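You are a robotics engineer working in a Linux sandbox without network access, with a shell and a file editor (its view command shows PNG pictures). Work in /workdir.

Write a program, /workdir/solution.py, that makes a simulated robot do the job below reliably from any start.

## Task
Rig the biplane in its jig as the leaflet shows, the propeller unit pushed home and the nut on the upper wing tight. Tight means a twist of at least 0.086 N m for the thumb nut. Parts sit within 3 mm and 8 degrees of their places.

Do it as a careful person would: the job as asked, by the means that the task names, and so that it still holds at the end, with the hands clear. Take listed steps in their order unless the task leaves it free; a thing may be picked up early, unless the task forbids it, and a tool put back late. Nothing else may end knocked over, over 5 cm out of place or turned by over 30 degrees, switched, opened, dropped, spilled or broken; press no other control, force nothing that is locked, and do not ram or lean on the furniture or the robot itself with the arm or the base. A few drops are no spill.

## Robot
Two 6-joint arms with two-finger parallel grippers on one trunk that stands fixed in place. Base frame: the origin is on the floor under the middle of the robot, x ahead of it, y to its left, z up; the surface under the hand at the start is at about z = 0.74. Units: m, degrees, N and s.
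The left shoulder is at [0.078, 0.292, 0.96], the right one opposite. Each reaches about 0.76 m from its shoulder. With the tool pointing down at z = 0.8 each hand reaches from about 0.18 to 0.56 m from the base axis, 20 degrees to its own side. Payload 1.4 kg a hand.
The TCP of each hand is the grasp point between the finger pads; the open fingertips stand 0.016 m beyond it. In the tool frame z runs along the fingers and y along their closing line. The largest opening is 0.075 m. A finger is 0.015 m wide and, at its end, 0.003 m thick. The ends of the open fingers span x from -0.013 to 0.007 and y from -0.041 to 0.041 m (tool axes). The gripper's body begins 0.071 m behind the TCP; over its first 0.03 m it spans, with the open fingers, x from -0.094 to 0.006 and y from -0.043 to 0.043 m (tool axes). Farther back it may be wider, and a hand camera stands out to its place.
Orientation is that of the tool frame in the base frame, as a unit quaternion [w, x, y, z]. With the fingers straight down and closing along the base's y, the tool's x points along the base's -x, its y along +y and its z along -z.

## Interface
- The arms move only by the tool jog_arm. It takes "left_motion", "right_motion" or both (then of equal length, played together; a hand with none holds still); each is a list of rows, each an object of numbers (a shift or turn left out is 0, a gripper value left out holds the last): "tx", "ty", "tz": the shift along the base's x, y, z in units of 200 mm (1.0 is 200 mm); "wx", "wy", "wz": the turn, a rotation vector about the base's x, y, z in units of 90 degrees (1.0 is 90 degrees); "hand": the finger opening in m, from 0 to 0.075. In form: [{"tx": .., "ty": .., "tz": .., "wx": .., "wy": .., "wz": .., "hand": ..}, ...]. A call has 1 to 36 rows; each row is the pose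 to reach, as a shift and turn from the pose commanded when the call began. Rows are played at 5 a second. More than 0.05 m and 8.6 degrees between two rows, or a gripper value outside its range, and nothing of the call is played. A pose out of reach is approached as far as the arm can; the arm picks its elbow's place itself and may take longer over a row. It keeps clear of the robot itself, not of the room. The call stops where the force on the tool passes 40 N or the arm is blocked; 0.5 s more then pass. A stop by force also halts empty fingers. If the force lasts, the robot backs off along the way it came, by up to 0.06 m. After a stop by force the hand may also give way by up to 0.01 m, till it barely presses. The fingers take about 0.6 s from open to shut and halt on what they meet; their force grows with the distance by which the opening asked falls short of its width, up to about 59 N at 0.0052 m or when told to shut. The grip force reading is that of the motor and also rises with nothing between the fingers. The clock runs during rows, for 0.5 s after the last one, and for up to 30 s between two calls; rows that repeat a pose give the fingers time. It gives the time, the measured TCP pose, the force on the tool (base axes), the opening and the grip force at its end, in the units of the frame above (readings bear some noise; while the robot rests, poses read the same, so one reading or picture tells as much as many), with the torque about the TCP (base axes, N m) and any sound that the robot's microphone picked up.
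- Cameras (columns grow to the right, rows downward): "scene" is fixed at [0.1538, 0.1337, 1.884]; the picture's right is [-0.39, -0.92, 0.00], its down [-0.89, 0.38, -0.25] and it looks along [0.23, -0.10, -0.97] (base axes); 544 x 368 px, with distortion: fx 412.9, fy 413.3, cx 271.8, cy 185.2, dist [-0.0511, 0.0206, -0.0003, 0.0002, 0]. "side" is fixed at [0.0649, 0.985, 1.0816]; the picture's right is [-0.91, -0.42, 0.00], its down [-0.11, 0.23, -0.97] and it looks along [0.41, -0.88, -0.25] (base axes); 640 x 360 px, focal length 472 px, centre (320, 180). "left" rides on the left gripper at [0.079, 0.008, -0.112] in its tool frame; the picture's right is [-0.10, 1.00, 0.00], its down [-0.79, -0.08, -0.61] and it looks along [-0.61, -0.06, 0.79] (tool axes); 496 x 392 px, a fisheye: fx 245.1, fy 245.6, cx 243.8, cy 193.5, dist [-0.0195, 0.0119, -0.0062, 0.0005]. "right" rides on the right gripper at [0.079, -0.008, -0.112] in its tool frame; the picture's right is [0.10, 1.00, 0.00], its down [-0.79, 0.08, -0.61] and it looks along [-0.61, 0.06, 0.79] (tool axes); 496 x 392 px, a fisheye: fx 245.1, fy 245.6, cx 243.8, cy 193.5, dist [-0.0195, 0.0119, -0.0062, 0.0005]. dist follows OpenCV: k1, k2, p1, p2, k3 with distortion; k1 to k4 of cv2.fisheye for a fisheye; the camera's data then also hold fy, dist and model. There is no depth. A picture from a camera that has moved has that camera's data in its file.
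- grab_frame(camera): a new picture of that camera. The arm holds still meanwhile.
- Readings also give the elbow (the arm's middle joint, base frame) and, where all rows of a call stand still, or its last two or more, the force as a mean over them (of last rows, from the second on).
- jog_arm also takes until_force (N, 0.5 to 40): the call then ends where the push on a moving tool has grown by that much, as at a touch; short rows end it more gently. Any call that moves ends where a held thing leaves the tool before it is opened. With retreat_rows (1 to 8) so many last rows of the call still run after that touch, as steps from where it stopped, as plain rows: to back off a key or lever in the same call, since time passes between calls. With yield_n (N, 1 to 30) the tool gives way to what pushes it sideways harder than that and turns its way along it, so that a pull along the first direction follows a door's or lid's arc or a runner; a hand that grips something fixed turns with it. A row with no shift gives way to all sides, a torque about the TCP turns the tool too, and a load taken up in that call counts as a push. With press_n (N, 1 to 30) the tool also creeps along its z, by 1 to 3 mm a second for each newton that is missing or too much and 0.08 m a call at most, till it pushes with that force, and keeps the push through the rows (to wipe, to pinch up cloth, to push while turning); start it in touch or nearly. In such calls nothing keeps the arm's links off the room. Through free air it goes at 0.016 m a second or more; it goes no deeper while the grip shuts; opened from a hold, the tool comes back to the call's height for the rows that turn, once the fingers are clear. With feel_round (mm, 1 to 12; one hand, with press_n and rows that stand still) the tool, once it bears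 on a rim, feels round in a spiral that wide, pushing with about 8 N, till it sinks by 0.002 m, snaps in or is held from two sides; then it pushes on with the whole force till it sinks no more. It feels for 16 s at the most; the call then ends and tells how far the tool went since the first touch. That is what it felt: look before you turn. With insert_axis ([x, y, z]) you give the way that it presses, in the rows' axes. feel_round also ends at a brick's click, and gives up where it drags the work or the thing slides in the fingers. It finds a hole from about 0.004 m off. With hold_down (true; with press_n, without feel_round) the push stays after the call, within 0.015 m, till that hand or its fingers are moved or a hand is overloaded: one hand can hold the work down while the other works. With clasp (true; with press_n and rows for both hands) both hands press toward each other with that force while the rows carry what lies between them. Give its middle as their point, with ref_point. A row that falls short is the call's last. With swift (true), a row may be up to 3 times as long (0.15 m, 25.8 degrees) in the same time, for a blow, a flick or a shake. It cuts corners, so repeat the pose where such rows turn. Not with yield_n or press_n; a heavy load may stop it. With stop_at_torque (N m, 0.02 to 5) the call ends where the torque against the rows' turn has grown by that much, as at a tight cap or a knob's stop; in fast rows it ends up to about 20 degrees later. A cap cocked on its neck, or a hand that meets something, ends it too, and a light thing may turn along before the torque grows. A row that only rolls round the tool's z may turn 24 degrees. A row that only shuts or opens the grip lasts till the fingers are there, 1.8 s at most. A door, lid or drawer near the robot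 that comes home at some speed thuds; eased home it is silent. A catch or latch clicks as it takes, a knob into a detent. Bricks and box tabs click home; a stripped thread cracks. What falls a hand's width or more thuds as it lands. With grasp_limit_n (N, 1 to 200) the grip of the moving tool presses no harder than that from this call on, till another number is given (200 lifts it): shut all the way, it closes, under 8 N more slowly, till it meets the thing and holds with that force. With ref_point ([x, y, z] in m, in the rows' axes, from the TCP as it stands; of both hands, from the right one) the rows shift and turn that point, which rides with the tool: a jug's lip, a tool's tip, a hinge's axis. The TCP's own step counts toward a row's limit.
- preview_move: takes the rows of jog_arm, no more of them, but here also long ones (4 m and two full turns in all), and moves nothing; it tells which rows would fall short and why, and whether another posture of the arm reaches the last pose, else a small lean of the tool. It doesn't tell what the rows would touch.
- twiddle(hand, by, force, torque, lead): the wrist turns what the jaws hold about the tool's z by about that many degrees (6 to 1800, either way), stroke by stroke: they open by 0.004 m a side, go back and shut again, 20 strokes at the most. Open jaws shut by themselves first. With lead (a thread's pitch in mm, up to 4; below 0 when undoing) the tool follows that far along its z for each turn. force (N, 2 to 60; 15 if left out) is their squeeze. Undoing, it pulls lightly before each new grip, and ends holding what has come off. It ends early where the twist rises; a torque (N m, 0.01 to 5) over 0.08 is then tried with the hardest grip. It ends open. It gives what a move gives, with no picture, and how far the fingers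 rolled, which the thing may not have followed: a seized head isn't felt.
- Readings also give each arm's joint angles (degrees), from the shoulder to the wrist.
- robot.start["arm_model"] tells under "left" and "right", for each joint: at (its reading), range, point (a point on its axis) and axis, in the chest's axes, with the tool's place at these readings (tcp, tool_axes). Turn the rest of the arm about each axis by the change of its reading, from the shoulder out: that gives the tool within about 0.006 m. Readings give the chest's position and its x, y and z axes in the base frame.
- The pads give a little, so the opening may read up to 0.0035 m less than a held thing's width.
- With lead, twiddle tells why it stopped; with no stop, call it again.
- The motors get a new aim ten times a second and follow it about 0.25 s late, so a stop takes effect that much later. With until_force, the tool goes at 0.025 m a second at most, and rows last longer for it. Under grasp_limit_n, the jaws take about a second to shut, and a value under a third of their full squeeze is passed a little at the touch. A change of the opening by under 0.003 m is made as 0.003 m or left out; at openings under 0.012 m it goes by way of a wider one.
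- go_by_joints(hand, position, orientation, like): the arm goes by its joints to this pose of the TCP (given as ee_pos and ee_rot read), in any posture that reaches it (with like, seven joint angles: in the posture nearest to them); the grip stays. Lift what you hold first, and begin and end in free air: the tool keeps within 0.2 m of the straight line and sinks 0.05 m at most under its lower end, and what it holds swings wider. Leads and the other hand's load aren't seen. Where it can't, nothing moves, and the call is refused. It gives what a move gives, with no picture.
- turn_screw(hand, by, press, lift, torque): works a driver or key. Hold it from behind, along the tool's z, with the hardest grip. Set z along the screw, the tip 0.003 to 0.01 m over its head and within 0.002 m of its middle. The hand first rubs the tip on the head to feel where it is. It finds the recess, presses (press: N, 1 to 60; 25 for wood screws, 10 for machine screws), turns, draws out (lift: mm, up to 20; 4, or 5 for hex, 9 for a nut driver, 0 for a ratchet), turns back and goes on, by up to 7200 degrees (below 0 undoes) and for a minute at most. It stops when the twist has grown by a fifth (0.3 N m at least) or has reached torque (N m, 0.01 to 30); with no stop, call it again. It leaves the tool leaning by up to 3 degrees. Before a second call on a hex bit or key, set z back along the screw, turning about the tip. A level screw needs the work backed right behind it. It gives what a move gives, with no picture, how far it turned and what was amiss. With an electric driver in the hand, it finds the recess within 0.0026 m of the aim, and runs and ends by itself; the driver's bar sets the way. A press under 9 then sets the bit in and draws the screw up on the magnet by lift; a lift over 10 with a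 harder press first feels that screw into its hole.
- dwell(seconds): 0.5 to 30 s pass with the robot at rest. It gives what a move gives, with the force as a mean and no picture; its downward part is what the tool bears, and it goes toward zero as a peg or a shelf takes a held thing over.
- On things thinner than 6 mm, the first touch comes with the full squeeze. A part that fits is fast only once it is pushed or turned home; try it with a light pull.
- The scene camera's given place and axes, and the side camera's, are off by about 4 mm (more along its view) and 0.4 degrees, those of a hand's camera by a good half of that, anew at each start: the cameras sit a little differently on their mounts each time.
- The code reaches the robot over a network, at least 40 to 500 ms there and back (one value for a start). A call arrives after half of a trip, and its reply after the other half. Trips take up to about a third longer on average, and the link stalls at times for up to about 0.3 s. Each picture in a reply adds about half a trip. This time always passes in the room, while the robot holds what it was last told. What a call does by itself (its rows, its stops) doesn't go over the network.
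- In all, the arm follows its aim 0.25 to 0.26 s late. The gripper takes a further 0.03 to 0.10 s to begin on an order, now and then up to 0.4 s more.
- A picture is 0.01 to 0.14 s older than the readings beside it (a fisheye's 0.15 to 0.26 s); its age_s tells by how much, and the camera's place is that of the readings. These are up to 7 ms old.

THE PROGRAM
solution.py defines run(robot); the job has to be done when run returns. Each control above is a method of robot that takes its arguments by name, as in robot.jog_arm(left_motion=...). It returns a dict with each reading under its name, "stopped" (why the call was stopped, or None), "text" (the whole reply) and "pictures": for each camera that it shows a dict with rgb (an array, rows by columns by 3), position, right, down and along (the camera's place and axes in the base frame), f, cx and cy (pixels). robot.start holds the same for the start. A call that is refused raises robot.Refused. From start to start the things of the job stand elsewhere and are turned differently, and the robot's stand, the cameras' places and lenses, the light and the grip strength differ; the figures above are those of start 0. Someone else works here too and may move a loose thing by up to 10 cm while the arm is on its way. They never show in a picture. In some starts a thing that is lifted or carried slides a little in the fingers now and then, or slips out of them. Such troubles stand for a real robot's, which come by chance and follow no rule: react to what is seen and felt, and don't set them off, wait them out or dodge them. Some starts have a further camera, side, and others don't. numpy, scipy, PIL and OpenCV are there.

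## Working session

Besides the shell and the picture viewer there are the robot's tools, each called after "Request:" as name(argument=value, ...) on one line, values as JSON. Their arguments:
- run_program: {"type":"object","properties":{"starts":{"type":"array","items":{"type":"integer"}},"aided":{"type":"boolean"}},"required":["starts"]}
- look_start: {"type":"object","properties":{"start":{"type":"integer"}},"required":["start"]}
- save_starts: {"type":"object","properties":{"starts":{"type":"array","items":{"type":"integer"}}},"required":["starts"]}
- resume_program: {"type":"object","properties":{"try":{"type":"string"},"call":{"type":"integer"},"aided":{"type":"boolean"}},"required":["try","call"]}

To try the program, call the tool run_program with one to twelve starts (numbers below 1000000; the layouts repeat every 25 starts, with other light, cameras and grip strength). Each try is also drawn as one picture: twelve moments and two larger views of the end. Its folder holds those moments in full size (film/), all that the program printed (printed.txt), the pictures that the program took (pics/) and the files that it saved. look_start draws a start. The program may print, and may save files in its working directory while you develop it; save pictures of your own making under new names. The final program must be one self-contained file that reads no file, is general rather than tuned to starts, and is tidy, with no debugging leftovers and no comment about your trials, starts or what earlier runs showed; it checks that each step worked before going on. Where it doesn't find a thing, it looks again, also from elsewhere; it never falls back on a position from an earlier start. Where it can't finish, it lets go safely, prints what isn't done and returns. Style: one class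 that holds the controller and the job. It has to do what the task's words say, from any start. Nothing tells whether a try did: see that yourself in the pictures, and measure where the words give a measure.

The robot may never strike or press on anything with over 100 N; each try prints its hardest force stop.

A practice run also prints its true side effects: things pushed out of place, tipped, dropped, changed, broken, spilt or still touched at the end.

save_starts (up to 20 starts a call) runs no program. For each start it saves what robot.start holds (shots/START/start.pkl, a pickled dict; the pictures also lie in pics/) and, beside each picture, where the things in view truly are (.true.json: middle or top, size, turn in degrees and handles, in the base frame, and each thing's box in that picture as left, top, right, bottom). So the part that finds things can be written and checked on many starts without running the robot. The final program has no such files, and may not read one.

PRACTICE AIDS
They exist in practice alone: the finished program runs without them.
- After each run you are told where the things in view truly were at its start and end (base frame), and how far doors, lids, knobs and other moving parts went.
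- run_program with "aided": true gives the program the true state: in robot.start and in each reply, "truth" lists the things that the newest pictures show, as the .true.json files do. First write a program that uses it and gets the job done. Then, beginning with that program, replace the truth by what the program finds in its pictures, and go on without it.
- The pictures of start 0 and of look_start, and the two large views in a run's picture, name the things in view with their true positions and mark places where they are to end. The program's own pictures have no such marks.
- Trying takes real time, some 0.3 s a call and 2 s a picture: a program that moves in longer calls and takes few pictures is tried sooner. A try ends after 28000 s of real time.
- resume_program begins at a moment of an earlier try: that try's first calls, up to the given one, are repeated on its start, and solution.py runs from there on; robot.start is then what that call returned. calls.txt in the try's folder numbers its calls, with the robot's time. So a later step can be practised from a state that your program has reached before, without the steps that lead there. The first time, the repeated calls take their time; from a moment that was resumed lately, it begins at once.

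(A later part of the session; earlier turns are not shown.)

```bash
cd /workdir; cat src/f_move.py src/z_dev.py
```

```text
    # ---- moving

    def terrain(self, *without, extra=()):
        """The height map of the room, the fixtures and the parts that lie still."""
        room = [box(-100, 135, -480, 480, 0, 905, "grey"), box(-100, 1020, -920, 920, 0, 600, "grey")]
        bodies = [(build(room), pose())]
        if "bench" in self.present:
            (x0, y0, _), (x1, _, _) = self.shapes["bench"].corners.min(0) / MM, self.shapes["bench"].corners.max(0) / MM
            beyond = [box(x1 + 20, x1 + 300, -900, 900, 0, 900, "grey"), box(x0 - 100, x1, y0 - 600, y0 - 25, 0, 30, "grey"),
                      box(x1 - 190, x1, y0 - 600, y0 - 50, 0, 300, "grey")]
            bodies.append((build(beyond), self.where("bench")))
        bodies += [(self.shapes[name], self.where(name)) for name in self.present if name not in list(without) + self.held()]
        return height_map(bodies + list(extra))

    def skins(self, hand, frames, width, load=True):
        """The skin points of an arm at many postures, piece by piece, the coarsest first, with their spacing."""
        for piece in sorted(self.pieces, key=lambda piece: -piece.shape.spacing):
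            yield piece, frames[..., piece.link, :, :] @ pose(np.multiply.outer(piece.jaw * width / 2, Y))
        name = self.arms[hand].load
        if name and load:
            yield Bag(link=6, jaw=0, shape=self.shapes[name]), frames[..., 6, :, :] @ inverse(self.where(hand + " tool")) @ self.where(name)

    def fits(self, hand, q, terrain, margin, width=None, load=True, floor=None):
        """Which postures keep a margin from the terrain to the sides and, unless given a floor margin, below."""
        width = max(self.arms[hand].width, self.arms[hand].opening) if width is None else width
        good = joint_room(q) > 0
        index = np.flatnonzero(good)
        frames, alive = self.frames(hand, q[index]), np.ones(len(index), bool)
        for piece, places in self.skins(hand, frames, np.broadcast_to(width, len(q))[index], load):
            if piece.link > 1 and alive.any():
                spacing, points = piece.shape.spacing, apply(places[alive], piece.shape.skin)
                below = (margin if floor is None else floor) + 0.25 * max(spacing - 5 * MM, 0)
                alive[alive] = (points[..., 2] - height_at(terrain, points, margin + 0.45 * spacing)).min(1) > below
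        good[index] = alive
        return good

    def apart(self, hand, q, gap=0.025, other_q=None):
        """Which postures keep a gap from the other arm."""
        other, good = OTHER[hand], np.ones(len(q), bool)
        tree = cKDTree(np.vstack([apply(place, piece.shape.skin) for piece, place in self.skins(other, self.frames(other, other_q), np.array(OPEN))]))
        for piece, places in self.skins(hand, self.frames(hand, q), np.full(len(q), self.arms[hand].opening)):
            shape, need = piece.shape, gap + 0.3 * piece.shape.spacing
            close = np.flatnonzero(good & (tree.query(apply(places, shape.middle))[0] < shape.radius + need))
            if len(close):
                points = apply(places[close], shape.skin[::max(1, int((0.012 / shape.spacing)**2))])
                good[close] = tree.query(points, distance_upper_bound=need)[0].min(1) >= need
        return good

    def send(self, hand, targets, opening=None, **options):
        """Plays commanded joint angles as rows.  Gives whether all were played."""
        arm, tools = self.arms[hand], []
        arm.opening = arm.opening if opening is None else opening
        for target in np.clip(targets, JOINT_LOW - 2.5 * DEG, JOINT_HIGH + 2.5 * DEG):
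            ends = links(arm.base, np.array([tools[-1] if tools else arm.command, target]))[:, 6]
            step = difference(*ends)
            count = int(max(norm(step[:3]) / 0.046, norm(step[3:]) / (8 * DEG))) + 1
            tools += list(np.linspace(tools[-1] if tools else arm.command, target, count + 1)[1:])
        for first in range(0, len(tools), 36):
            batch = np.array(tools[first:first + 36])
            origin, rows = links(arm.base, arm.command)[6], []
            for tool in links(arm.base, batch)[:, 6]:
                row = difference(tool, origin) / six(200, 90)
                rows.append(dict(zip(("tx", "ty", "tz", "wx", "wy", "wz"), map(float, row)), hand=float(arm.opening)))
            reply = self.robot.jog_arm(**{hand + "_motion": rows}, **options)
            self.note(reply)
            arm.command = batch[-1]
            if reply["stopped"] or "out of reach" in reply["text"]:
                self.resume(hand, arm.q)
                return False
        return True

    def resume(self, hand, q):
        """Goes to a posture by an absolute order, so that the commanded pose is known again."""
        arm = self.arms[hand]
        tool = links(arm.base, q)[6]
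        like = np.insert(q / DEG * JOINT_SIGNS[hand] + [0, 0, 90, 0, 90, 0], 2, 0)
        turn = np.roll(Rotation.from_matrix(tool[:3, :3]).as_quat(), 1)
        try:
            self.note(self.robot.go_by_joints(hand=hand, position=tool[:3, 3].tolist(), orientation=turn.tolist(), like=like.tolist()))
            arm.command = q
        except self.robot.Refused:
            arm.command = arm.q

    def glide(self, hand, path, pace=1.0, opening=None):
        """Goes through postures, leading each joint by its friction, and comes to rest without a push left."""
        arm, rows = self.arms[hand], []
        path = np.vstack([arm.q, path])
        tools = links(arm.base, path)[:, 6]
        lengths = [max(norm(step[:3]) / 0.036, norm(step[3:]) / (6 * DEG), np.abs(b - a).max() / (6 * DEG))
                   for step, a, b in zip(map(difference, tools[1:], tools[:-1]), path[:-1], path[1:])]
        marks = np.r_[0, np.cumsum(lengths) + 1e-9 * np.arange(1, len(path))]
        count = int(1.35 * marks[-1] / pace) + 2
        times = np.linspace(0, 1, count + 1)
        times = marks[-1] * (times - 0.3 * np.sin(2 * np.pi * times) / np.pi)
        goals = np.stack([np.interp(times, marks, joint) for joint in path.T], 1)
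        ahead = np.clip(np.diff(goals, axis=0) / np.diff(times)[:, None] * min(marks[-1], 1) / (0.3 * DEG), -1, 1)
        rows = goals[1:] + arm.bias + ahead * arm.band
        done = self.send(hand, list(rows) + [rows[-1]] * 2 + [path[-1] + arm.bias], opening)
        if done:
            self.learn_friction(hand, path[-1], ahead[-1] * (np.abs(path[-1] - path[-2]) > 1 * DEG))
        return done

    def learn_friction(self, hand, goal, ways):
        """Corrects the leads by how far the joints that ran these ways fell short of a goal."""
        arm = self.arms[hand]
        short = np.clip(goal - arm.q, -1 * DEG, 1 * DEG) * (np.abs(ways) > 0.99)
        arm.bias = arm.bias + 0.2 * short
        arm.band = np.clip(arm.band + 0.2 * short * ways, 0.5 * DEAD_BAND, 2 * DEAD_BAND)

    def route_is_free(self, hand, path, terrain, margin):
        """Whether a path of postures is free, with a margin that narrows toward its two ends."""
        q = np.vstack([np.linspace(a, b, int(np.abs(b - a).max() / (1.2 * DEG)) + 2) for a, b in zip(path[:-1], path[1:])])
        tips = self.frames(hand, q)[:, 6, :3, 3]
        ends = np.minimum(norm(tips - tips[0]), norm(tips - tips[-1]))
        near, far = q[(ends > 0.008) & (ends <= 0.05)], q[ends > 0.05]
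        return (self.fits(hand, far, terrain, margin).all() and self.fits(hand, near, terrain, 0.002).all()
                and self.apart(hand, q[ends > 0.008][::2], 0.018).all())

    def travel(self, hand, goal, terrain=None):
        """Goes to a posture by a free way.  Gives whether it got there."""
        terrain = terrain or self.terrain()
        start, margin = self.arms[hand].q, 0.012 + min(2 * self.doubt(hand + " tool"), 0.03)
        back, home = np.array([0, -1, 0.2, 0.8, 0, 0]), PARKED * [np.sign(self.arms[hand].base[1, 3]), 1, 1, 1, 1, 1]
        for attempt in range(90):
            vias = []
            if attempt:
                wild = min(attempt / 30, 1.5) * (attempt > 4)
                for end in (start, goal):
                    via = end + back * DEG * (5 * attempt if attempt <= 4 else self.rng.uniform(4, 30)) + self.rng.normal(size=6) * 8 * DEG * wild
                    vias.append(np.clip(via, JOINT_LOW + 0.02, JOINT_HIGH - 0.02))
                if attempt > 20 and attempt % 2:
                    vias.insert(1, np.r_[np.mean(vias, 0)[0], home[1:4], np.mean(vias, 0)[4:]] + self.rng.normal(size=6) * 8 * DEG)
            if self.route_is_free(hand, [start] + vias + [goal], terrain, margin):
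                return self.glide(hand, vias + [goal])
        return False

    def park(self, hand):
        home = PARKED * [np.sign(self.arms[hand].base[1, 3]), 1, 1, 1, 1, 1]
        return norm(self.arms[hand].q - home) < 0.1 or self.travel(hand, home)

    def viewpoints(self, hand, target, names, reference="jig", distances=(0.13, 0.22)):
        """Free postures for a hand's camera to look at a point, those first that would tell most about some things."""
        n, arm, terrain = 2500, self.arms[hand], self.terrain()
        offset = target - arm.base[:3, 3]
        turns = (turned(Z, np.arctan2(offset[1], offset[0])) @ turned(Y, self.rng.uniform(10, 120, n) * DEG)
                 @ turned(Z, self.rng.uniform(-70, 70, n) * DEG) @ turned(X, self.rng.uniform(-115, 115, n) * DEG) @ FLANGE)
        rays = unit(np.c_[self.rng.uniform(-0.45, 0.45, n), self.rng.uniform(-0.65, -0.15, n), np.ones(n)])
        local = apply(self.nodes[hand].anchor, rays * self.rng.uniform(*distances, n)[:, None])
        turns[:, :3, 3] = target - (turns[:, :3, :3] @ local[..., None])[..., 0]
        q = self.reach(hand, turns)
        q = q[joint_room(q) > 4 * DEG][:900]
        q = q[self.fits(hand, q, terrain, 0.014 + min(2 * self.doubt(hand + " tool"), 0.03))][:150]
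        q = q[self.apart(hand, q, 0.04)][:30]
        return q[np.argsort(self.doubts_from(hand, q, target, names, reference) * (1 + 0.04 * norm(q - arm.q)))]

    def doubts_from(self, hand, postures, target, names, reference):
        """The doubt about some things near a point that would be left after a look from each posture."""
        nearby = [name for name in self.present if name in names + [reference]
                  or name not in ("bench", "leaflet") and norm(self.middle(name) - target) < 0.2]
        arm, doubts = self.arms[hand], []
        here, state, covariance = arm.q, self.state, self.covariance
        for posture in postures:
            self.state, self.covariance, arm.q = state.copy(), covariance.copy(), here
            self.assume(hand, posture)
            learnt = self.forecast(hand, nearby)
            doubts.append(sum(self.doubt(name, reference, learnt) for name in names))
        self.state, self.covariance, arm.q = state, covariance, here
        return np.array(doubts)

    def forecast(self, camera, names):
        """The covariance that a picture of these things would leave."""
        edges = self.edges_of(camera, names, 10)
        if not len(edges.depth):
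            return self.covariance
        rows = self.edge_rows(camera, edges)[2]
        weighted = rows.T * np.minimum(edges.contrast / 0.5, 1)**2 / self.edge_noise(camera, edges)
        return np.linalg.solve(np.eye(len(self.state)) + self.covariance @ weighted @ rows, self.covariance)

    def view(self, hand, target, names, **options):
        """Brings a hand's camera to a good place for a look at a point.  Gives whether it got there."""
        return any(self.travel(hand, q) for q in self.viewpoints(hand, target, names, **options)[:4])



# ======================================================= development harness
import os, pickle, time, traceback, json
np.set_printoptions(precision=2, suppress=True, linewidth=200)
SHORT = {"lower wing": "LW", "upper wing": "UW", "left strut": "LS", "right strut": "RS"}
KEEP_OUT = ("robot", "shapes", "pieces")


def log(*a):
    with open("log.txt", "a") as f:
        print("[%d]" % Spy.calls, *a, file=f)


def ypr(m):
    return Rotation.from_matrix(m[:3, :3]).as_euler("ZYX", degrees=True)


def mmdeg(v):
    return np.r_[v[:3] / MM, v[3:] / DEG]


class Spy:
    calls = 0

    def __init__(s, robot):
        s._r, s.start, s.Refused, s.last = robot, robot.start, robot.Refused, robot.start

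    def __getattr__(s, k):
        f = getattr(s._r, k)

        def call(**kw):
            Spy.calls += 1
            try:
                reply = f(**kw)
            except s.Refused as e:
                log("REFUSED", k, str(e)[:300])
                raise
            if k != "grab_frame":
                s.last = reply
            if reply.get("stopped") or "out of reach" in reply["text"]:
                log("STOP", k, reply["text"][:400].replace("\n", " | "))
            with open("replies.pkl", "ab") as g:
                pickle.dump((Spy.calls, k, kw, {a: b for a, b in reply.items() if a != "pictures"}), g)
            return reply
        return call


class Dev(Rigger):
    def memory(self):
        return {k: v for k, v in vars(self).items() if k not in KEEP_OUT}

    def snap(self, shot):
        os.makedirs("snaps", exist_ok=True)
        light = Bag(**{**vars(shot), "image": shot.image.astype(np.uint8)})
        memory = {**self.memory(), "covariance": self.covariance.astype(np.float32)}
        pickle.dump((memory, light), open("snaps/%04d.pkl" % shot.call, "wb"))

    def shoot(self, camera):
        shot = super().shoot(camera)
        shot.call = Spy.calls
        self.snap(shot)
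        return shot

    def look(self, camera, *a, **k):
        t = time.process_time()
        shot = super().look(camera, *a, **k)
        self.snap(shot)
        log("look", camera, "q %.2f" % (shot.quality or 0), " ".join("%s %d/%.2f" % (SHORT.get(n, n[:3]), s.count, s.fit) for n, s in shot.seen.items() if s.count > 3 and (n in PARTS or n == "jig")))
        return shot

    def search(self, shot, name, *a, **k):
        found = super().search(shot, name, *a, **k)
        log("search", name, shot.camera, found, *((self.relative(name),) if found else ()))
        self.snap(shot)
        return found

    def settle(self, hand, goal, tolerance):
        c = Spy.calls
        done = super().settle(hand, goal, tolerance)
        log("settle", hand, done, mmdeg(difference(goal, self.where(hand + " tool"))), "in %d" % (Spy.calls - c))
        return done

    def nudge(self, hand, step):
        q = self.arms[hand].q
        super().nudge(hand, step)
        log("      nudge", step / DEG, "got", (self.arms[hand].q - q) / DEG)

    def refit(self, shot, name):
        before, place = shot.seen[name].fit, self.where(name)
        super().refit(shot, name)
        if shot.seen[name].fit != before:
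            log("refit", name, "%.2f -> %.2f" % (before, shot.seen[name].fit), mmdeg(difference(self.where(name), place)))

    def show(self, name, tag=""):
        log("   ", tag, "gaps", (self.gaps(name) / MM).ravel(), "rot", rotvec(inverse(self.seat_of(name)) @ self.where(name)) / DEG, "doubt %.2f" % (self.doubt(name, SEATS[name].on) / MM))

    def plan(self, name, *a, **k):
        t = time.process_time()
        p = super().plan(name, *a, **k)
        if p is None:
            log("plan", name, "NONE")
        else:
            log("plan", name, HANDS[p.hand], "spot" * p.spot, "%.1f" % p.total, "lean %.0f %.0f" % tuple(np.degrees(np.arccos(-(m @ p.tool)[2, 2])) for m in (p.start, p.end)),
                "at", p.centre / MM, "%.1fs" % (time.process_time() - t))
        return p

    def take(self, name, carry):
        done = super().take(name, carry)
        hand = HANDS[carry.hand]
        log("take", name, done, "width %.1f" % (self.arms[hand].width / MM), "force", self.robot.last[hand + "_finger_force"],
            "off plan", mmdeg(difference(self.where(name) @ carry.twin @ carry.tool, self.where(hand + " tool"))))
        return done

    def relative(self, name, reference="jig"):
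        m = inverse(self.where(reference)) @ self.where(name)
        return np.r_[m[:3, 3] / MM, ypr(m)]

    def checkpoint(self, label):
        os.makedirs("marks", exist_ok=True)
        pickle.dump(self.memory(), open("marks/%04d.pkl" % Spy.calls, "wb"))
        log("MARK", label, "clock", self.robot.last.get("clock"))


def make(robot, cls):
    robot = Spy(robot)
    if os.path.exists("/workdir/resume.txt"):
        folder, call = open("/workdir/resume.txt").read().split()
        Spy.calls = int(call)
        robot.start = pickle.load(open("/workdir/runs/%s/start.pkl" % folder, "rb"))
        pickle.dump(robot.start, open("start.pkl", "wb"))
        r = cls(robot)
        vars(r).update(pickle.load(open("/workdir/runs/%s/marks/%04d.pkl" % (folder, int(call)), "rb")))
        return r, True
    pickle.dump(robot.start, open("start.pkl", "wb"))
    return cls(robot), False


def run(robot):
    r, resumed = make(robot, globals().get("Trial", Dev))
    try:
        r.work() if not hasattr(r, "trial") else r.trial(resumed)
    except Exception:
        log(traceback.format_exc())
        print(traceback.format_exc()[-100:])
    r.checkpoint("end")
```

```bash
cd /workdir; cat src/b_models.py; sed -n 95,184p src/a_geometry.py
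```

```text
# ------------------------------------------------------------------ models

PAINTS = dict(
    green=(100, 140, 112), mdf=(200, 145, 85), burnt=(62, 34, 20), grey=(66, 66, 74), red=(205, 62, 55),
    cream=(240, 235, 210), blue=(52, 92, 190), birch=(215, 180, 120), walnut=(130, 75, 35), yellow=(225, 195, 40),
    steel=(190, 190, 195), orange=(225, 110, 35), black=(40, 40, 42), hole=(30, 22, 20), paper=(225, 222, 215),
    robot=(80, 77, 77))
BOTH = (-1, 1)


def hull(points, paint, side=None, axis=2):
    """A convex solid; its faces that don't look along the axis may have another paint."""
    return np.array(points, float), paint, side, axis


def prism(outline, a, b, paint, side=None, axis=2):
    return hull([np.insert(np.array(p, float), axis, h) for h in (a, b) for p in outline], paint, side, axis)


def box(x0, x1, y0, y1, z0, z1, paint, side=None, axis=2):
    return hull(list(itertools.product((x0, x1), (y0, y1), (z0, z1))), paint, side, axis)


def ring(u, v, r, n=12):
    return [(u + r * np.cos(a), v + r * np.sin(a)) for a in (np.arange(n) + 0.5) * 2 * np.pi / n]


def oblong(u, v, du, dv):
    return [(u + i * du, v + j * dv) for i in BOTH for j in BOTH]


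def mirrored(outline):
    return [(u, k * v) for u, v in outline for k in BOTH]


def rod(u, v, r, a, b, paint, axis=2, n=8):
    return prism(ring(u, v, r, n), a, b, paint, None, axis)


def mark(outline, level, paint, axis=2):
    """A patch of paint, or a hole's mouth, on a face."""
    return prism(outline, level - 0.03, level + 0.03, paint, "flat", axis)


def bench():
    return [box(-150, 332, -469, 488.6, -25, 0, "green")]


def jig():
    plate, top, post, thick, wide, notch, ears = 8.6, 44.8, 80, 3, 16, 58.4, 63.5
    solids = [box(-68, 135.7, -110, 110, 0, plate, "mdf"),
              box(post - thick, post + thick, -wide, wide, plate, notch, "mdf", "burnt", 0)]
    for k in BOTH:
        solids += [box(-24, 24, k * 50, k * 60, plate, top, "mdf", "burnt", 1),
                   rod(-12, k * 55, 1.8, top, 52.6, "steel"),
                   prism([(k * 5.9, notch), (k * wide, notch), (k * wide, ears), (k * 10.3, ears)], post - thick, post + thick, "mdf", "burnt", 0)]
        solids += [mark(ring(0, 26.8, 9.1, 14), k * y, "burnt", 1) for y in (50, 60)]
        solids += [mark(ring(x, k * 100, 3.6, 8), plate, "steel") for x in (-58, 126)]
    return solids


def rack():
    x0, x1, plate = -32.8, 201.3, 4.9
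    return [box(x0, x1, -69.8, 69.8, 0, plate, "grey")] + [box(x0, x1, k * 32, k * 40, plate, 14.7, "grey") for k in BOTH]


def stand():
    plate, x0, x1, wide, top = 4.7, -26.8, -18.8, 22, 43.6
    solids = [box(-90.8, 79.1, -46, 46, 0, plate, "grey"), box(x0, x1, -wide, wide, plate, top, "grey"),
              box(54.1, 60, -16, 16, plate, 58.4, "grey")]
    for k in BOTH:
        solids += [box(x0, x1, k * 13.9, k * wide, top, 50.6, "grey"), mark(ring(-10.9, k * 32.1, 3.2, 8), plate, "steel")]
    return solids


def tray():
    plate = 5
    return [box(-154.8, 44.7, -67.7, 67.7, 0, plate, "grey"), box(-15, 15, -56, 56, plate, 15.5, "grey"),
            box(-133.8, -115.8, -8.8, 8.8, plate, 19.6, "grey"), box(-113.8, -104, -4.8, 4.8, plate, 24.7, "grey")]


def leaflet():
    return [prism([(x + k, z) for x, z in ((-68, 0), (15, 290)) for k in (0, 3)], -211, 211, "paper", None, 1)]


def wing(paint):
    return prism(mirrored([(-26, 128), (-20, 137), (-6, 140), (14, 138), (26, 130)]), 0, 4, paint)


def lower_wing():
    top, middle, span, long, inner, socket, slot, wide = 4, -2, 96, 11.5, 8.2, 11, 2, 5
    solids = [wing("red")]
    for k in BOTH:
        solids += [box(-22, 22, k * 14.3, k * 17.2, top, 8.2, "burnt"), mark(oblong(-12, k * 55, 2.2, 2.2), top, "hole")]
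        for j in BOTH:
            solids += [box(middle - long, middle + long, k * span + j * slot, k * span + j * wide, top, socket, "burnt"),
                       box(middle + j * inner, middle + j * long, k * span - slot, k * span + slot, top, socket, "birch", "burnt")]
    return solids


def upper_wing():
    top = 4
    solids = [wing("cream")]
    for k in BOTH:
        solids += [mark(oblong(k * 9, 0, 2.2, 2.2), top, "hole"), mark(oblong(0, k * 96, 10.3, 2), top, "hole"),
                   mark([(-24, k * 48.5), (-24, k * 59.8), (24, k * 79.5), (24, k * 68)], top, "red")]
    return solids


def tailplane():
    top = 3
    return [prism(mirrored([(-19, 16.3), (-12.2, 46), (-2.2, 54), (11.8, 54), (19, 46)]), 0, top, "red"),
            mark(oblong(0, 0, 6.4, 1.6), top, "hole")] + [mark(oblong(k * 13, 0, 1.6, 1.6), top, "hole") for k in BOTH]


def fuselage():
    nose, kink, waist, boom, end, wide, slim, top, belly, deck, under = -57.5, -42.5, 38, 72.3, 135, 13, 7.8, 28, -4.9, 24.3, 10.1
    notch, lip, tail, axle, low, track = 26.2, 27.8, 115.7, -43.4, -23, 32
    sides = [[(nose, 0), (waist, 0), (waist, top), (kink, top), (nose, 25.9)],
             [(nose, 0), (nose, -3.2), (kink, belly), (-lip, belly), (-notch, -3), (-notch, 0)],
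             [(notch, 0), (notch, -3), (lip, belly), (waist, belly), (waist, 0)]]
    solids = [prism(outline, -wide, wide, "blue", None, 1) for outline in sides]
    solids += [hull([(x, k * w, z) for x, w, *levels in ((waist, wide, belly, top), (boom, slim, under, deck)) for k in BOTH for z in levels], "blue"),
               box(boom, end, -slim, slim, under, deck, "blue"),
               rod(-12.4, 0, 2.2, top, 63, "steel"), rod(5.2, 0, 2.4, top, 54.8, "birch"),
               mark(ring(29.6, 0, 7.2, 14), top, "grey"), mark(oblong(tail, 0, 6.4, 1.7), deck, "hole"),
               mark(oblong(0, 13, 7.2, 6.5), nose, "hole", 0),
               prism([(116.5, under), (123.5, under), (132.7, -1.2), (128.5, -1.2)], -1.5, 1.5, "walnut", None, 1)]
    for k in BOTH:
        solids += [rod(tail + k * 13, 0, 1.5, deck, 28.2, "birch", n=6), mark(oblong(-9.3, 12, 46.5, 2.1), k * wide, "cream", 1),
                   rod(axle, low, 13.8, k * (track - 2), k * (track + 2), "black", 1, 14),
                   mark(ring(axle, low, 8.1, 12), k * (track + 2.3), "cream", 1),
                   prism([(k * 6.5, belly), (k * 13, belly), (k * (track - 2), low + 0.5), (k * (track - 2), low - 5)], axle - 4, axle + 4, "walnut", None, 0)]
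    return solids


def strut():
    tab, wide, waist, foot, lower, upper, head = 7.8, 11.2, 6, 12, 24.8, 41.8, 54.8
    pieces = [[(6, 0), (tab, 2), (tab, foot)], [(wide, foot), (wide, 16), (waist, lower)], [(waist, lower), (waist, upper)],
              [(waist, upper), (wide, 51.2), (wide, head)], [(tab, head), (tab, 57.4), (6, 60)]]
    return [prism([(k * w, z) for w, z in piece for k in BOTH], -1.5, 1.5, "walnut", "burnt", 1) for piece in pieces]


def fin():
    foot, root, half = 12, 15.6, 1.5
    return [prism([(-13.5, root), (-5.1, 40.6), (4, 50.7), (16.1, 49.9), (21.3, 36), (18.5, root)], -half, half, "cream", None, 1),
            box(-6.6, 6.6, -half, half, 0, foot, "cream"), box(-9, 9, -half, half, foot, root, "cream")] + [
        mark(oblong(10.9, 32.4, 3.2, 14.6), k * half, "red", 1) for k in BOTH]


def propeller():
    front = -21
    blades = [hull([(-28 + i * dx + j * 0.8, k * y, k * i * dz) for y, dx, dz in ((3, 1.5, 3), (24, 2, 5), (48, 1, 2.5)) for i in BOTH for j in BOTH], "orange")
              for k in BOTH]
    return [box(front, 0, -10.5, 10.5, -10, 10, "steel"), box(0, 12.8, -6, 6, -6, 6, "birch", "burnt"),
            rod(0, 0, 4.1, -33, front, "orange", 0, 10)] + blades


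def pylon():
    top = 22
    return [prism([(i * x, j * y) for x, y in ((17, 4.4), (15.4, 6)) for i in BOTH for j in BOTH], 0, top, "birch")] + [
        mark(oblong(k * 9, 0, 2.3, 2.3), z, "hole") for k in BOTH for z in (0, top)]


def nut():
    top = 13
    return [rod(0, 0, 9.5, 0, top, "yellow", n=20)] + [mark(ring(0, 0, 2, 8), z, "hole") for z in (0, top)]


def finger(k, *corners):
    """A piece of a finger from corners (x, inner y, outer y, z)."""
    return hull([(x, k * y, z) for x, inner, outer, z in corners for y in (inner, outer)], "robot")


FINGERTIP = np.array([(x, y, 16) for x in (-6, 7) for y in (-3, 3)]) * MM
FINGER_RIMS = [[(-6, 0.2, 14), (-13.6, 0.2, 5.4), (-17.8, 0.1, 0), (-46, 2.4, -27.2)],
               [(6.6, 24.5, -53.2), (6.4, 11.2, -21.1), (5.9, 7.3, -9.2), (6.7, 2.5, 13.9)]]


def robot_pieces():
    """Each piece of an arm: its link (6 is the tool), its jaw, the spacing of its skin, its solids."""
    pieces = []
    for k in BOTH:
        pieces += [(6, k, 2.5, [finger(k, (7, 0, 3, 16), (-6, 0, 3, 16), (7, 0, 5.8, 0), (-18.5, 0, 5, 0))]),
                   (6, k, 6, [finger(k, (7, 0, 5.8, 0), (-18.5, 0, 5, 0), (7, 0, 14.5, -28), (-48, 2, 11, -28))]),
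                   (6, k, 14, [finger(k, (8, 0, 14.5, -28), (-48, 2, 11, -28), (8, 6, 27, -56), (-94, 6, 22, -42), (-94, 6, 33, -66), (0, 6, 30, -66))])]
    camera = prism([(88, -105), (70, -119), (84, -137), (102, -123)], -19, 19, "robot", None, 1)
    return pieces + [(6, 0, 14, [box(-94, 7, -43, 43, -95, -57, "robot")]), (6, 0, 7, [camera]),
                     (6, 0, 12, [box(-15, 80, -10, 10, -133, -118, "robot")]), (6, 0, 24, [rod(-44, 0, 33, -195, -95, "robot")]),
                     (3, 0, 30, [box(-35, 105, -38, 38, -35, 75, "robot")]),
                     (2, 0, 40, [prism([(-35, -35), (-35, 35), (50, 95), (245, 95), (245, 25), (40, -35)], -40, 40, "robot", None, 1)]),
                     (1, 0, 50, [box(-38, 38, -48, 48, 60, 295, "robot")])]


def skin_of(corners, spacing):
    """Points all over a convex solid."""
    points = []
    for triangle in corners[ConvexHull(corners).simplices]:
        n = int(2 * norm(triangle - np.roll(triangle, 1, 0)).max() / spacing) + 1
        i, j = np.triu_indices(n + 1)
        points.append(np.c_[i, j - i, n - j] / n @ triangle)
    points = np.vstack(points)
    order = np.argsort(-norm(points - corners.mean(0)))
    tree, taken, kept = cKDTree(points), np.zeros(len(points), bool), []
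    for i in order:
        if not taken[i]:
            kept.append(i)
            taken[tree.query_ball_point(points[i], 0.75 * spacing)] = True
    return points[kept]


def build(solids, spacing=None):
    """Faces, edges and, given a spacing, skin points of a model."""
    shape = Bag(solids=[], paints=[], spacing=spacing and spacing * MM)
    corners, planes, edges, flat, skin = [], [], [], [], []
    for points, paint, side, axis in solids:
        points, own = points * MM, []
        for plane in ConvexHull(points).equations:
            if not any(plane[:3] @ other[:3] > 0.99999 for other in own):
                own.append(plane)
        own = np.array(own)
        on = np.abs(points @ own[:, :3].T + own[:, 3]) < 2e-6
        for a, b in itertools.combinations(range(len(own)), 2):
            shared = np.flatnonzero(on[:, a] & on[:, b])
            if len(shared) > 1:
                along = points[shared] @ np.cross(own[a, :3], own[b, :3])
                i, j = shared[along.argmin()], shared[along.argmax()]
                if norm(points[i] - points[j]) > 0.4 * MM:
                    edges.append((len(corners) + i, len(corners) + j, len(planes) + a, len(planes) + b))
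        shape.paints += [side if side in PAINTS and abs(plane[axis]) < 0.9 else paint for plane in own]
        shape.solids.append(Bag(faces=slice(len(planes), len(planes) + len(own)), points=points, flat=side == "flat"))
        flat += [side == "flat"] * len(own)
        corners += list(points)
        planes += list(own)
        if spacing and side != "flat":
            skin += [(point, paint) for point in skin_of(points, shape.spacing)]
    shape.corners, shape.edges, planes = np.array(corners), np.array(edges), np.array(planes)
    shape.normals, shape.offsets = planes[:, :3], -planes[:, 3]
    shape.colours = np.array([PAINTS[paint] for paint in shape.paints], float)
    first, second = shape.edges[:, 2:].T
    shape.sharp = ((shape.normals[first] * shape.normals[second]).sum(1) < 0.8) & ~np.array(flat)[first]
    shape.centres = np.array([(s.points.min(0) + s.points.max(0)) / 2 for s in shape.solids])
    shape.radii = np.array([norm(s.points - c).max() for s, c in zip(shape.solids, shape.centres)])
    shape.middle = (shape.corners.min(0) + shape.corners.max(0)) / 2
    shape.radius = norm(shape.corners - shape.middle).max()
    shape.skin, shape.skin_paints = np.array([point for point, _ in skin]), np.array([paint for _, paint in skin])
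    return shape




def touches(shape, points, margin):
    """Which points lie within a margin of a model."""
    flat, found = points.reshape(-1, 3), np.zeros(points.size // 3, bool)
    near = np.flatnonzero(((flat > shape.corners.min(0) - margin) & (flat < shape.corners.max(0) + margin)).all(1))
    for solid in shape.solids:
        if not solid.flat:
            found[near] |= (flat[near] @ shape.normals[solid.faces].T < shape.offsets[solid.faces] + margin).all(1)
    return found.reshape(points.shape[:-1])
def difference(to, start):
    """The six numbers that take one pose to another."""
    return np.r_[to[:3, 3] - start[:3, 3], rotvec(to @ inverse(start))]


def lever(point):
    """Takes a shift and turn about the origin to the same about a point."""
    m = np.eye(6)
    m[:3, 3:] = -skew(point)
    return m


def pick(u, count):
    """Whole numbers under a count from numbers between -1 and 1."""
    return np.minimum((u + 1) / 2 * count, count - 1).astype(int)


def six(shift, turn):
    """Six numbers from shifts in mm and turns in degrees."""
    return np.r_[np.broadcast_to(shift, 3) * MM, np.broadcast_to(turn, 3) * DEG]


# -------------------------------------------------------------------- arms

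UPPER_ARM, FOREARM, WRIST, TOOL = 0.264, (0.245, 0.06), 0.074, (0.1664, 0.044)
JOINT_PLACES = [(0, 0, 0), (0.02, 0, 0), (0, 0, UPPER_ARM), (FOREARM[0], 0, FOREARM[1]), (WRIST, 0, 0), (0, 0, 0)]
JOINT_AXES = np.array([Z, Y, Y, Y, Z, X])
JOINT_SIGNS = {"left": np.array([-1, 1, 1, 1, 1, -1]), "right": np.array([1, 1, 1, 1, -1, 1])}
JOINT_LOW = np.array([-110, -70, -63, -85, -78, -115]) * DEG
JOINT_HIGH = np.array([110, 110, 78, 85, 78, 115]) * DEG
FLANGE = pose((TOOL[0], 0, -TOOL[1]), 90 * DEG * Y)
STIFFNESS = np.array([80, 80, 80, 10, 10, 10.0])
DEAD_BAND = np.array([0.45, 1.4, 0.9, 1.15, 1.1, 0.8]) * DEG
PULSE = np.array([0.95, 2.6, 1.5, 1.5, 1.55, 1.15]) * DEG
PULSE_GAIN = np.array([0.38, 0.7, 0.45, 0.42, 0.45, 0.42])
SCATTER = np.array([0.06, 0.2, 0.22, 0.12, 0.07, 0.07]) * DEG


def links(base, q):
    """The frames of the six links and of the tool."""
    out = [base]
    for j in range(6):
        out.append(out[-1] @ pose(JOINT_PLACES[j], q[..., j, None] * JOINT_AXES[j]))
    return np.stack(out[1:] + [out[-1] @ FLANGE], -3)


def screws(frames):
    """How the tool moves about the origin with each joint (6 by 6)."""
    axes = (frames[..., :6, :3, :3] @ JOINT_AXES[:, :, None])[..., 0]
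    return np.concatenate([np.cross(frames[..., :6, :3, 3], axes), axes], -1).swapaxes(-1, -2)


def weight_torques(frames):
    """What the arm's own weight asks of each joint."""
    masses = [(0, 0, 0, 0), (1.3, 0, 0, 0.13), (1.0, 0.12, 0, 0.03), (0.45, 0.04, 0, 0.02), (0.4, 0.02, 0, 0.02), (0.8, 0.075, 0, -0.005)]
    twists, total, out = screws(frames), 0, []
    for j in reversed(range(6)):
        force = -9.81 * masses[j][0] * Z
        moment = np.cross(apply(frames[..., j, :, :], masses[j][1:]), force)
        total = total + np.concatenate([force + 0 * moment, moment], -1)
        out.append((twists[..., j] * total).sum(-1))
    return np.stack(out[::-1], -1)


def joints_for(base, tool):
    """The joint angles of tool poses; out of reach the elbow's is beyond its range."""
    m = inverse(base) @ tool
    wrist = m[..., :3, 3] - TOOL[0] * m[..., :3, 2] - TOOL[1] * m[..., :3, 0]
    q1 = np.arctan2(wrist[..., 1], wrist[..., 0])
    m = turned(Z, -q1) @ m
    along, across = m[..., :3, 2], m[..., :3, 1]
    q5 = np.arcsin(np.clip(along[..., 1], -1, 1))
    pitch = np.arctan2(-along[..., 2], along[..., 0])
    sin, cos = np.sin(pitch), np.cos(pitch)
    level = across[..., 1] * np.cos(q5) - (across[..., 0] * cos - across[..., 2] * sin) * np.sin(q5)
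    q6 = np.arctan2(across[..., 0] * sin + across[..., 2] * cos, level)
    r = np.hypot(wrist[..., 0], wrist[..., 1]) - JOINT_PLACES[1][0] - WRIST * cos
    z = wrist[..., 2] + WRIST * sin
    forearm = np.hypot(*FOREARM)
    bend = np.arccos(np.clip((r * r + z * z - UPPER_ARM**2 - forearm**2) / (2 * UPPER_ARM * forearm), -1, 1))
    q2 = np.arctan2(r, z) - np.arctan2(forearm * np.sin(bend), UPPER_ARM + forearm * np.cos(bend))
    q3 = bend - np.arctan2(*FOREARM)
    return np.stack([q1, q2, q3, pitch - q2 - q3, q5, q6], -1)


def joint_room(q):
    """How far the joints are from the nearest end of a range."""
    return np.minimum(q - JOINT_LOW, JOINT_HIGH - q).min(-1)
```

```bash
cd /workdir; cat src/e_sense.py
```

```text
class Rigger:
    """The controller of both arms and the job."""

    def __init__(self, robot):
        self.robot, self.rng = robot, np.random.default_rng(0)
        self.nodes, self.state, self.covariance = {}, np.zeros(0), np.zeros((0, 0))
        self.shapes = {name: build(entry[0]()) for name, entry in FIXTURES.items()}
        self.shapes.update({name: build(part.model(), 5) for name, part in PARTS.items()})
        self.pieces = [Bag(link=link, jaw=jaw, shape=build(solids, spacing)) for link, jaw, spacing, solids in robot_pieces()]
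        self.present, self.fitted, self.arms = [], [], {}
        start = robot.start
        self.lenses = {camera: lens_of(start["pictures"][camera]) for camera in HANDS + ("scene",)}
        self.add_node("scene", None, camera_pose(start["pictures"]["scene"]), six((5, 5, 10), 0.5))
        for hand in HANDS:
            shoulder = np.add(start["chest position"], start["arm_model"][hand]["point"][0] * (X + Y))
            self.add_node(hand + " base", None, pose(shoulder), six(12, 1))
            errors = self.add_states(np.r_[np.array([1, 1.5, 1.5, 3, 3, 3, 0.01, 0.05, 0.1, 0.3, 0.4, 0.4]) * DEG, DRIFT])
            self.state[errors][6:12] = np.array([0, 0.05, 0.1, 0.6, 0.7, 0.5]) * DEG
            self.arms[hand] = Bag(base=pose(shoulder), errors=errors, q=None, command=None, width=OPEN, opening=OPEN, load=None,
                                  grip=None, bias=np.zeros(6), band=DEAD_BAND.copy(), pulses=np.array([PULSE, PULSE]))
            mount = inverse(self.read_pose(start, hand)) @ camera_pose(start["pictures"][hand])
            self.add_node(hand, hand + " tool", mount, six(1.8, 0.22))
        self.note(start)
        for name in self.shapes:
            self.add_node(name, None, pose(), six(1, 1))

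    # ---- what is believed

    def add_states(self, sigmas):
        span = slice(len(self.state), len(self.state) + len(sigmas))
        self.state = np.r_[self.state, 0 * sigmas]
        self.covariance = np.pad(self.covariance, (0, len(sigmas)))
        self.covariance[span, span] = np.diag(sigmas**2)
        return span

    def learn(self, before, rows, misses, weights):
        """A step of the filter's iterated update.  Gives the covariance that it would leave."""
        weighted = rows.T * weights
        learnt = np.linalg.solve(np.eye(len(before)) + self.covariance @ weighted @ rows, self.covariance)
        self.state = before + learnt @ weighted @ (misses + rows @ (self.state - before))
        return (learnt + learnt.T) / 2

    def add_node(self, name, parent, anchor, sigmas):
        self.nodes[name] = Bag(parent=parent, anchor=anchor, span=self.add_states(sigmas))

    def put(self, name, place, sigmas, parent=None):
        """Starts anew with the belief that a thing is at a pose, lying still or riding with a parent."""
        node = self.nodes[name]
        node.parent, node.anchor = parent, place if parent is None else inverse(self.where(parent)) @ place
        self.state[node.span], self.covariance[node.span], self.covariance[:, node.span] = 0, 0, 0
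        self.loosen(name, sigmas)
        if name not in self.present:
            self.present.append(name)

    def loosen(self, name, sigmas):
        """Allows for a thing having shifted and turned about its middle."""
        node = self.nodes[name]
        middle = self.shapes[name].middle if name in self.shapes else np.zeros(3)
        root = lever(-node.anchor[:3, :3] @ middle) * sigmas
        self.covariance[node.span, node.span] += root @ root.T

    def forget(self, name):
        if name in self.present:
            self.present.remove(name)

    def held(self):
        return [arm.load for arm in self.arms.values()]

    def flex(self, hand, q):
        """How far the links truly are from the motors' angles."""
        offset, sag, drift = self.state[self.arms[hand].errors].reshape(3, 6)
        return offset + drift + sag * weight_torques(links(np.eye(4), q + offset))

    def frames(self, hand, q=None):
        q = self.arms[hand].q if q is None else q
        return links(self.where(hand + " base"), q + self.flex(hand, q))

    def reach(self, hand, tools):
        """The motors' angles that truly bring the tool to poses."""
        q = joints_for(self.where(hand + " base"), tools)
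        return q - self.flex(hand, q - self.state[self.arms[hand].errors][:6])

    def where(self, name):
        if name.endswith(" tool"):
            return self.frames(name.split()[0])[6]
        node = self.nodes[name]
        own = shifted(node.anchor, self.state[node.span])
        return own if node.parent is None else self.where(node.parent) @ own

    def slopes(self, name):
        """How a thing shifts and turns about the origin with the filter's state."""
        if name is None:
            return np.zeros((6, len(self.state)))
        if name.endswith(" tool"):
            hand = name.split()[0]
            frames, out = self.frames(hand), self.slopes(hand + " base")
            twists = screws(frames)
            out[:, self.arms[hand].errors] = np.hstack([twists, twists * weight_torques(frames), twists])
            return out
        node = self.nodes[name]
        out, axes = self.slopes(node.parent), np.eye(3) if node.parent is None else self.where(node.parent)[:3, :3]
        out[:, node.span] = lever(-self.where(name)[:3, 3]) @ np.kron(np.eye(2), axes)
        return out

    def middle(self, name):
        return apply(self.where(name), self.shapes[name].middle)

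    def doubt(self, name, reference="jig", covariance=None):
        """By how much a thing or a tool may be off from where it is believed to be beside another."""
        point, radius = (self.middle(name), self.shapes[name].radius) if name in self.shapes else (self.where(name)[:3, 3], 0.03)
        slopes = np.r_[1, 1, 1, [0.6 * radius] * 3][:, None] * (lever(point) @ (self.slopes(name) - self.slopes(reference)))
        return np.sqrt(np.trace(slopes @ (self.covariance if covariance is None else covariance) @ slopes.T))

    @staticmethod
    def read_pose(reply, hand):
        return pose(reply[hand + "_ee_pos"], Rotation.from_quat(np.roll(reply[hand + "_ee_rot"], -1)).as_rotvec())

    def note(self, reply):
        """Takes in the readings of a reply."""
        for hand, arm in self.arms.items():
            q = (np.delete(reply[hand + "_joint angles"], 2) - [0, 0, 90, 0, 90, 0]) * JOINT_SIGNS[hand] * DEG
            frames, weights = links(arm.base, q), 1 / six(0.1, 0.05)
            system = np.vstack([weights[:, None] * (lever(frames[6, :3, 3]) @ screws(frames)), np.eye(6) / (0.035 * DEG)])
            misses = np.r_[weights * difference(self.read_pose(reply, hand), frames[6]), np.zeros(6)]
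            self.assume(hand, q + np.linalg.lstsq(system, misses, rcond=None)[0])
            arm.width = reply[hand + "_gripper_width"]

    def assume(self, hand, q):
        """Has the arm at these angles; what was learnt about its last posture fades with the way."""
        arm = self.arms[hand]
        way = 0 if arm.q is None else norm(q - arm.q)
        arm.q, drift = q, slice(arm.errors.stop - 6, arm.errors.stop)
        kept = np.exp(-way / 0.8 - 0.1 * min(way / (0.1 * DEG), 1)**2)
        self.state[drift] *= kept
        self.covariance[drift] *= kept
        self.covariance[:, drift] *= kept
        self.covariance[drift, drift] += np.diag(DRIFT**2) * (1 - kept**2)
        self.loosen(hand + " base", six(0.3, 0) * np.sqrt(way))

    # ---- seeing

    def arm_bodies(self, hand):
        frames, half = self.frames(hand), self.arms[hand].width / 2
        return [(piece.shape, frames[piece.link] @ pose(piece.jaw * half * Y)) for piece in self.pieces]

    def bodies(self):
        """The shapes and poses of all that is known, and which of them have no edges to rely on."""
        bodies = [(self.shapes[name], self.where(name)) for name in self.present] + self.arm_bodies("left") + self.arm_bodies("right")
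        return bodies, [i for i in range(len(bodies)) if i >= len(self.present) or self.present[i] == "leaflet"]

    def edges_of(self, camera, names, spacing):
        bodies, vague = self.bodies()
        wanted = [self.present.index(name) for name in names]
        return outline(bodies, wanted, self.lenses[camera], self.where(camera), spacing, [i for i in vague if i not in wanted])

    def edge_rows(self, camera, edges):
        """The edge points' pixels as now believed, and how they move along their normals with the state."""
        groups = [(edges.body == i, self.present[i]) for i in np.unique(edges.body)]
        points = np.zeros_like(edges.point)
        for k, name in groups:
            points[k] = apply(self.where(name), edges.point[k])
        pixels, slopes = edge_slopes(self.lenses[camera], self.where(camera), points, edges.normal)
        rows, eye = np.zeros((len(points), len(self.state))), self.slopes(camera)
        for k, name in groups:
            rows[k] = slopes[k] @ (self.slopes(name) - eye)
        return pixels, slopes, rows

    def edge_noise(self, camera, edges, sigma=0.5):
        return (sigma**2 + (0.3 * MM * self.lenses[camera].focal[0] / edges.depth)**2) / edges.weight

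    def shoot(self, camera):
        image = self.robot.grab_frame(camera=camera)["pictures"][camera]["rgb"].astype(np.float32)
        return Bag(camera=camera, lens=self.lenses[camera], image=image, tint=np.zeros(3), seen={})

    def render(self, shot, stride, name=None):
        """Pixels on a grid, all over the picture or round one thing, and what they are believed to show."""
        low, high = np.zeros(2), shot.lens.size
        if name:
            corners = project(shot.lens, apply(inverse(self.where(shot.camera)) @ self.where(name), self.shapes[name].corners))
            low, high = np.clip([corners.min(0), corners.max(0) + 1], 0, high)
            stride = max(stride, int(np.sqrt(np.prod(high - low) / 3000)))
        pixels = np.stack(np.meshgrid(*(np.arange(int(a), int(b), stride) for a, b in zip(low, high))), -1)
        bodies, vague = self.bodies()
        hit = cast(bodies, self.where(shot.camera), rays_of(shot.lens, pixels.reshape(-1, 2)))
        hit.pixel, hit.grid, hit.area = pixels.reshape(-1, 2), pixels.shape[:2], stride**2
        hit.vague = np.isin(hit.body, vague) | ~in_picture(shot.lens, hit.pixel)
        hit.seen = tone(shot.image[hit.pixel[:, 1], hit.pixel[:, 0]]) - shot.tint
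        return hit

    def balance(self, shot):
        """Finds the picture's brightness and colour cast."""
        hit = self.render(shot, 11)
        usable = (hit.body >= 0) & ~hit.vague
        if usable.sum() > 10:
            shot.tint = shot.tint + np.median(hit.seen[usable] - tone(hit.colour[usable]), 0)

    def fit(self, shot, names, least=0.3):
        """Fits things' edges to a picture and, if they fit well enough, learns from it.  Gives how well."""
        camera, before, covariance = shot.camera, self.state.copy(), self.covariance
        scale = 1
        for _ in range(3):
            edges = self.edges_of(camera, names, 9)
            if len(edges.depth) < 6:
                break
            _, slopes, _ = self.edge_rows(camera, edges)
            relative = self.slopes(names[0]) - self.slopes(camera)
            loose = relative @ covariance @ relative.T
            spread = scale * np.sqrt(np.mean(((slopes @ loose) * slopes).sum(1)))
            if spread < 0.8:
                break
            step = best_step(match(shot.image, edges, int(min(3 * spread + 3, 48)), shot.tint), slopes, scale**2 * loose, self.rng)
            self.state = self.state + covariance @ relative.T @ np.linalg.solve(loose + 1e-12 * np.eye(6), step)
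            if spread < 4:
                break
            scale *= 0.3
        for reach, sigmas in ((5, (2, 1.4, 1)), (3, (1, 0.7, 0.6))):
            edges = self.edges_of(camera, names, 5)
            if len(edges.depth) < 6:
                self.state = before
                return None
            match(shot.image, edges, reach, shot.tint)
            for sigma in sigmas:
                pixels, _, rows = self.edge_rows(camera, edges)
                miss, sure = choose(edges, ((pixels - edges.pixel) * edges.normal).sum(1), sigma)
                learnt = self.learn(before, rows, miss, sure / self.edge_noise(camera, edges, sigma))
        counts = np.minimum(edges.contrast / 0.4, 1) * edges.weight
        for i in np.unique(edges.body):
            k = edges.body == i
            shot.seen[self.present[i]] = Bag(count=counts[k].sum(), fit=counts[k] @ sure[k] / (counts[k].sum() + 1e-9))
        quality = counts @ sure / (counts.sum() + 1)
        if quality >= least:
            self.covariance = learnt
        else:
            self.state = before
        return quality

    def find_fingers(self, shot):
        """Learns how a hand's camera sits from where it sees the rims of the fingers."""
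        hand, before = shot.camera, self.state.copy()
        rims = np.array(FINGER_RIMS) * MM + self.arms[hand].width / 2 * Y
        rims = np.concatenate([rims, rims[:, ::-1] * [1, -1, 1]])
        points = apply(self.where(hand + " tool"), np.linspace(rims[:, :-1], rims[:, 1:], 9).reshape(9, -1, 3))
        middles = (points[1:] + points[:-1]).reshape(-1, 3) / 2
        sides = np.tile([tone(np.array(PAINTS["robot"])), [np.nan] * 3], (len(middles), 1, 1))
        for reach, sigma in ((9, 3), (6, 2), (4, 1.2), (3, 0.8)):
            ways = np.diff(project(shot.lens, apply(inverse(self.where(hand)), points)), axis=0).reshape(-1, 2)
            normals = unit(ways)[:, ::-1] * [-1, 1]
            pixels, slopes = edge_slopes(shot.lens, self.where(hand), middles, normals)
            edges = match(shot.image, Bag(pixel=pixels, normal=normals, length=8 * norm(ways), sides=sides), reach, shot.tint)
            miss, sure = choose(edges, np.zeros(len(pixels)), sigma)
            learnt = self.learn(before, slopes @ (self.slopes(hand + " tool") - self.slopes(hand)), miss, sure / sigma**2)
        self.covariance = learnt

    def look(self, camera):
        """Takes a picture and learns from all the things that it shows."""
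        shot = self.shoot(camera)
        self.balance(shot)
        parts = [name for name in self.present if name in PARTS]
        for name in parts:
            self.loosen(name, six(0.04, 0.03))
        doubts = {name: self.doubt(name) for name in self.present if name != "jig"}
        steady = ["jig"] + [name for name in doubts if doubts[name] < 1.5 * MM and name not in self.held() + ["leaflet"]]
        shot.quality = self.fit(shot, steady)
        self.balance(shot)
        for name in sorted(doubts, key=lambda name: name in PARTS):
            if name not in steady:
                self.fit(shot, [name], 0.4)
        for name in parts:
            if name in shot.seen and shot.seen[name].count > 8 and (shot.seen[name].fit < 0.35 or name in self.held()):
                self.refit(shot, name)
        return shot

    def refit(self, shot, name):
        """Tries whether a part fits a picture clearly better if it is taken to have moved."""
        covariance, seen = self.covariance.copy(), shot.seen[name]
        least = max(1.25 * seen.fit, 0.38)
        for sigmas in (six(0.7, 1.5), six(3, 7))[:1 + (seen.fit < 0.35)]:
            self.loosen(name, sigmas)
            if (self.fit(shot, [name], least) or 0) >= least:
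                return
        self.covariance, shot.seen[name] = covariance, seen

    @staticmethod
    def sees(shot, name):
        """Whether a picture bears out that a thing is where it is believed to be."""
        return name in shot.seen and shot.seen[name].count > 5 and shot.seen[name].fit > 0.3

    def evidence(self, shot, name):
        """For each of a part's paints, how much better each pixel fits it than what lies behind; and that scene."""
        self.forget(name)
        behind = self.render(shot, 2)
        expected = tone(behind.colour).reshape(behind.grid + (3,))
        seen = tone(cv2.blur(shot.image, (2, 2), anchor=(0, 0))[::2, ::2]) - shot.tint
        usual = np.nan_to_num([mismatch(seen, np.roll(expected, (i, j), (0, 1))) for i, j in ((0, 0), (1, 0), (-1, 0), (0, 1), (0, -1))], nan=3).min(0)
        usable = ~behind.vague.reshape(behind.grid)
        return {paint: np.clip(np.minimum(usual, 6) - np.minimum(mismatch(seen, tone(0.9 * np.array(PAINTS[paint]))), 6), -4, 4) * usable
                for paint in set(self.shapes[name].paints)}, behind

    def search(self, shot, name, near=None):
        """Looks for a loose part in a picture, anywhere on the bench or near a point.  Gives whether it was found."""
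        shape, part, eye = self.shapes[name], PARTS[name], self.where(shot.camera)
        evidence, behind = self.evidence(shot, name)
        spots = apply(eye, rays_of(shot.lens, behind.pixel + 0.5) * behind.depth[:, None])
        odds = np.maximum(cv2.blur(evidence[part.paint], (2, 2)).ravel() - 0.8, 0)**2
        odds *= (norm(np.maximum(np.abs(spots - self.middle("bench")) - np.ptp(self.shapes["bench"].corners, axis=0) / 2, 0)) < 0.12)
        if near is not None:
            odds *= norm(spots - near) < shape.radius + 0.06
        if odds.sum() < 4:
            return False
        terrain, some = self.terrain(), self.rng.permutation(len(shape.skin))[:120]
        points, paints = shape.skin[some], shape.skin_paints[some]

        def rest(places):
            world = apply(places, points)
            places[:, 2, 3] += (np.maximum(height_at(terrain, world), TABLE) - world[..., 2]).max(1)
            return places

        def merit(places):
            pixels = np.rint(project(shot.lens, apply(inverse(eye) @ places, points)) / 2 - 0.25).astype(int)
            u, v = np.clip(pixels, 0, np.array(behind.grid[::-1]) - 1).transpose(2, 0, 1)
            return sum(evidence[paint][v[:, paints == paint], u[:, paints == paint]].sum(1) for paint in set(paints))

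        choices = []
        for up in part.ups:
            n = 2500
            places = turned(Z, self.rng.uniform(0, 2 * np.pi, n)) @ upright(up)
            spot, anchor = spots[self.rng.choice(len(odds), n, p=odds / odds.sum())], self.rng.choice(points[paints == part.paint], n)
            ray = eye[:3, 3] - spot
            for _ in range(2):
                held = (places @ np.c_[anchor, np.ones(n)][..., None])[:, :3, 0]
                lift = np.clip(held[:, 2] - spot[:, 2], 0, 0.08) / ray[:, 2]
                places[:, :3, 3] += spot + lift[:, None] * ray - held
                places = rest(places)
            for size in (1, 0.6, 0.35, 0.2):
                elite = places[np.argsort(-merit(places))[:30]]
                steps = self.rng.normal(size=(360, 6)) * six((5, 5, 0), (5, 5, 12)) * size
                centred = shifted(np.repeat(elite, 12, 0) @ pose(shape.middle), steps) @ pose(-shape.middle)
                places = np.concatenate([elite, rest(centred)])
            choices.append(self.try_pose(shot, name, places[merit(places).argmax()], evidence))
        best = max(choices, key=lambda choice: choice.merit)
        self.forget(name)
        if best.merit > 0:
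            self.put(name, best.place, six(1, 2))
            self.covariance[self.nodes[name].span, self.nodes[name].span] += best.covariance
        return best.merit > 0

    def try_pose(self, shot, name, place, evidence):
        """Fits a part from a guessed pose, leaving the beliefs about all else as they are, and rates it."""
        span, coarse = self.nodes[name].span, max(1, norm(place[:3, 3] - self.where(shot.camera)[:3, 3]) / 0.5)
        self.put(name, place, six((3 * coarse, 3 * coarse, 1.5), (4, 4, 6)))
        state, covariance = self.state.copy(), self.covariance.copy()
        quality = self.fit(shot, [name], 0) or 0
        hit = self.render(shot, 1, name)
        own = (hit.body == self.present.index(name)) & in_picture(shot.lens, hit.pixel)
        paints, (u, v) = np.array(self.shapes[name].paints)[hit.face[own]], hit.pixel[own].T // 2
        total = sum(evidence[paint][v[paints == paint], u[paints == paint]].sum() for paint in set(paints))
        choice = Bag(place=self.where(name), covariance=self.covariance[span, span], merit=(total - 0.4 * own.sum()) * hit.area * quality)
        self.state, self.covariance = state, covariance
        return choice
```

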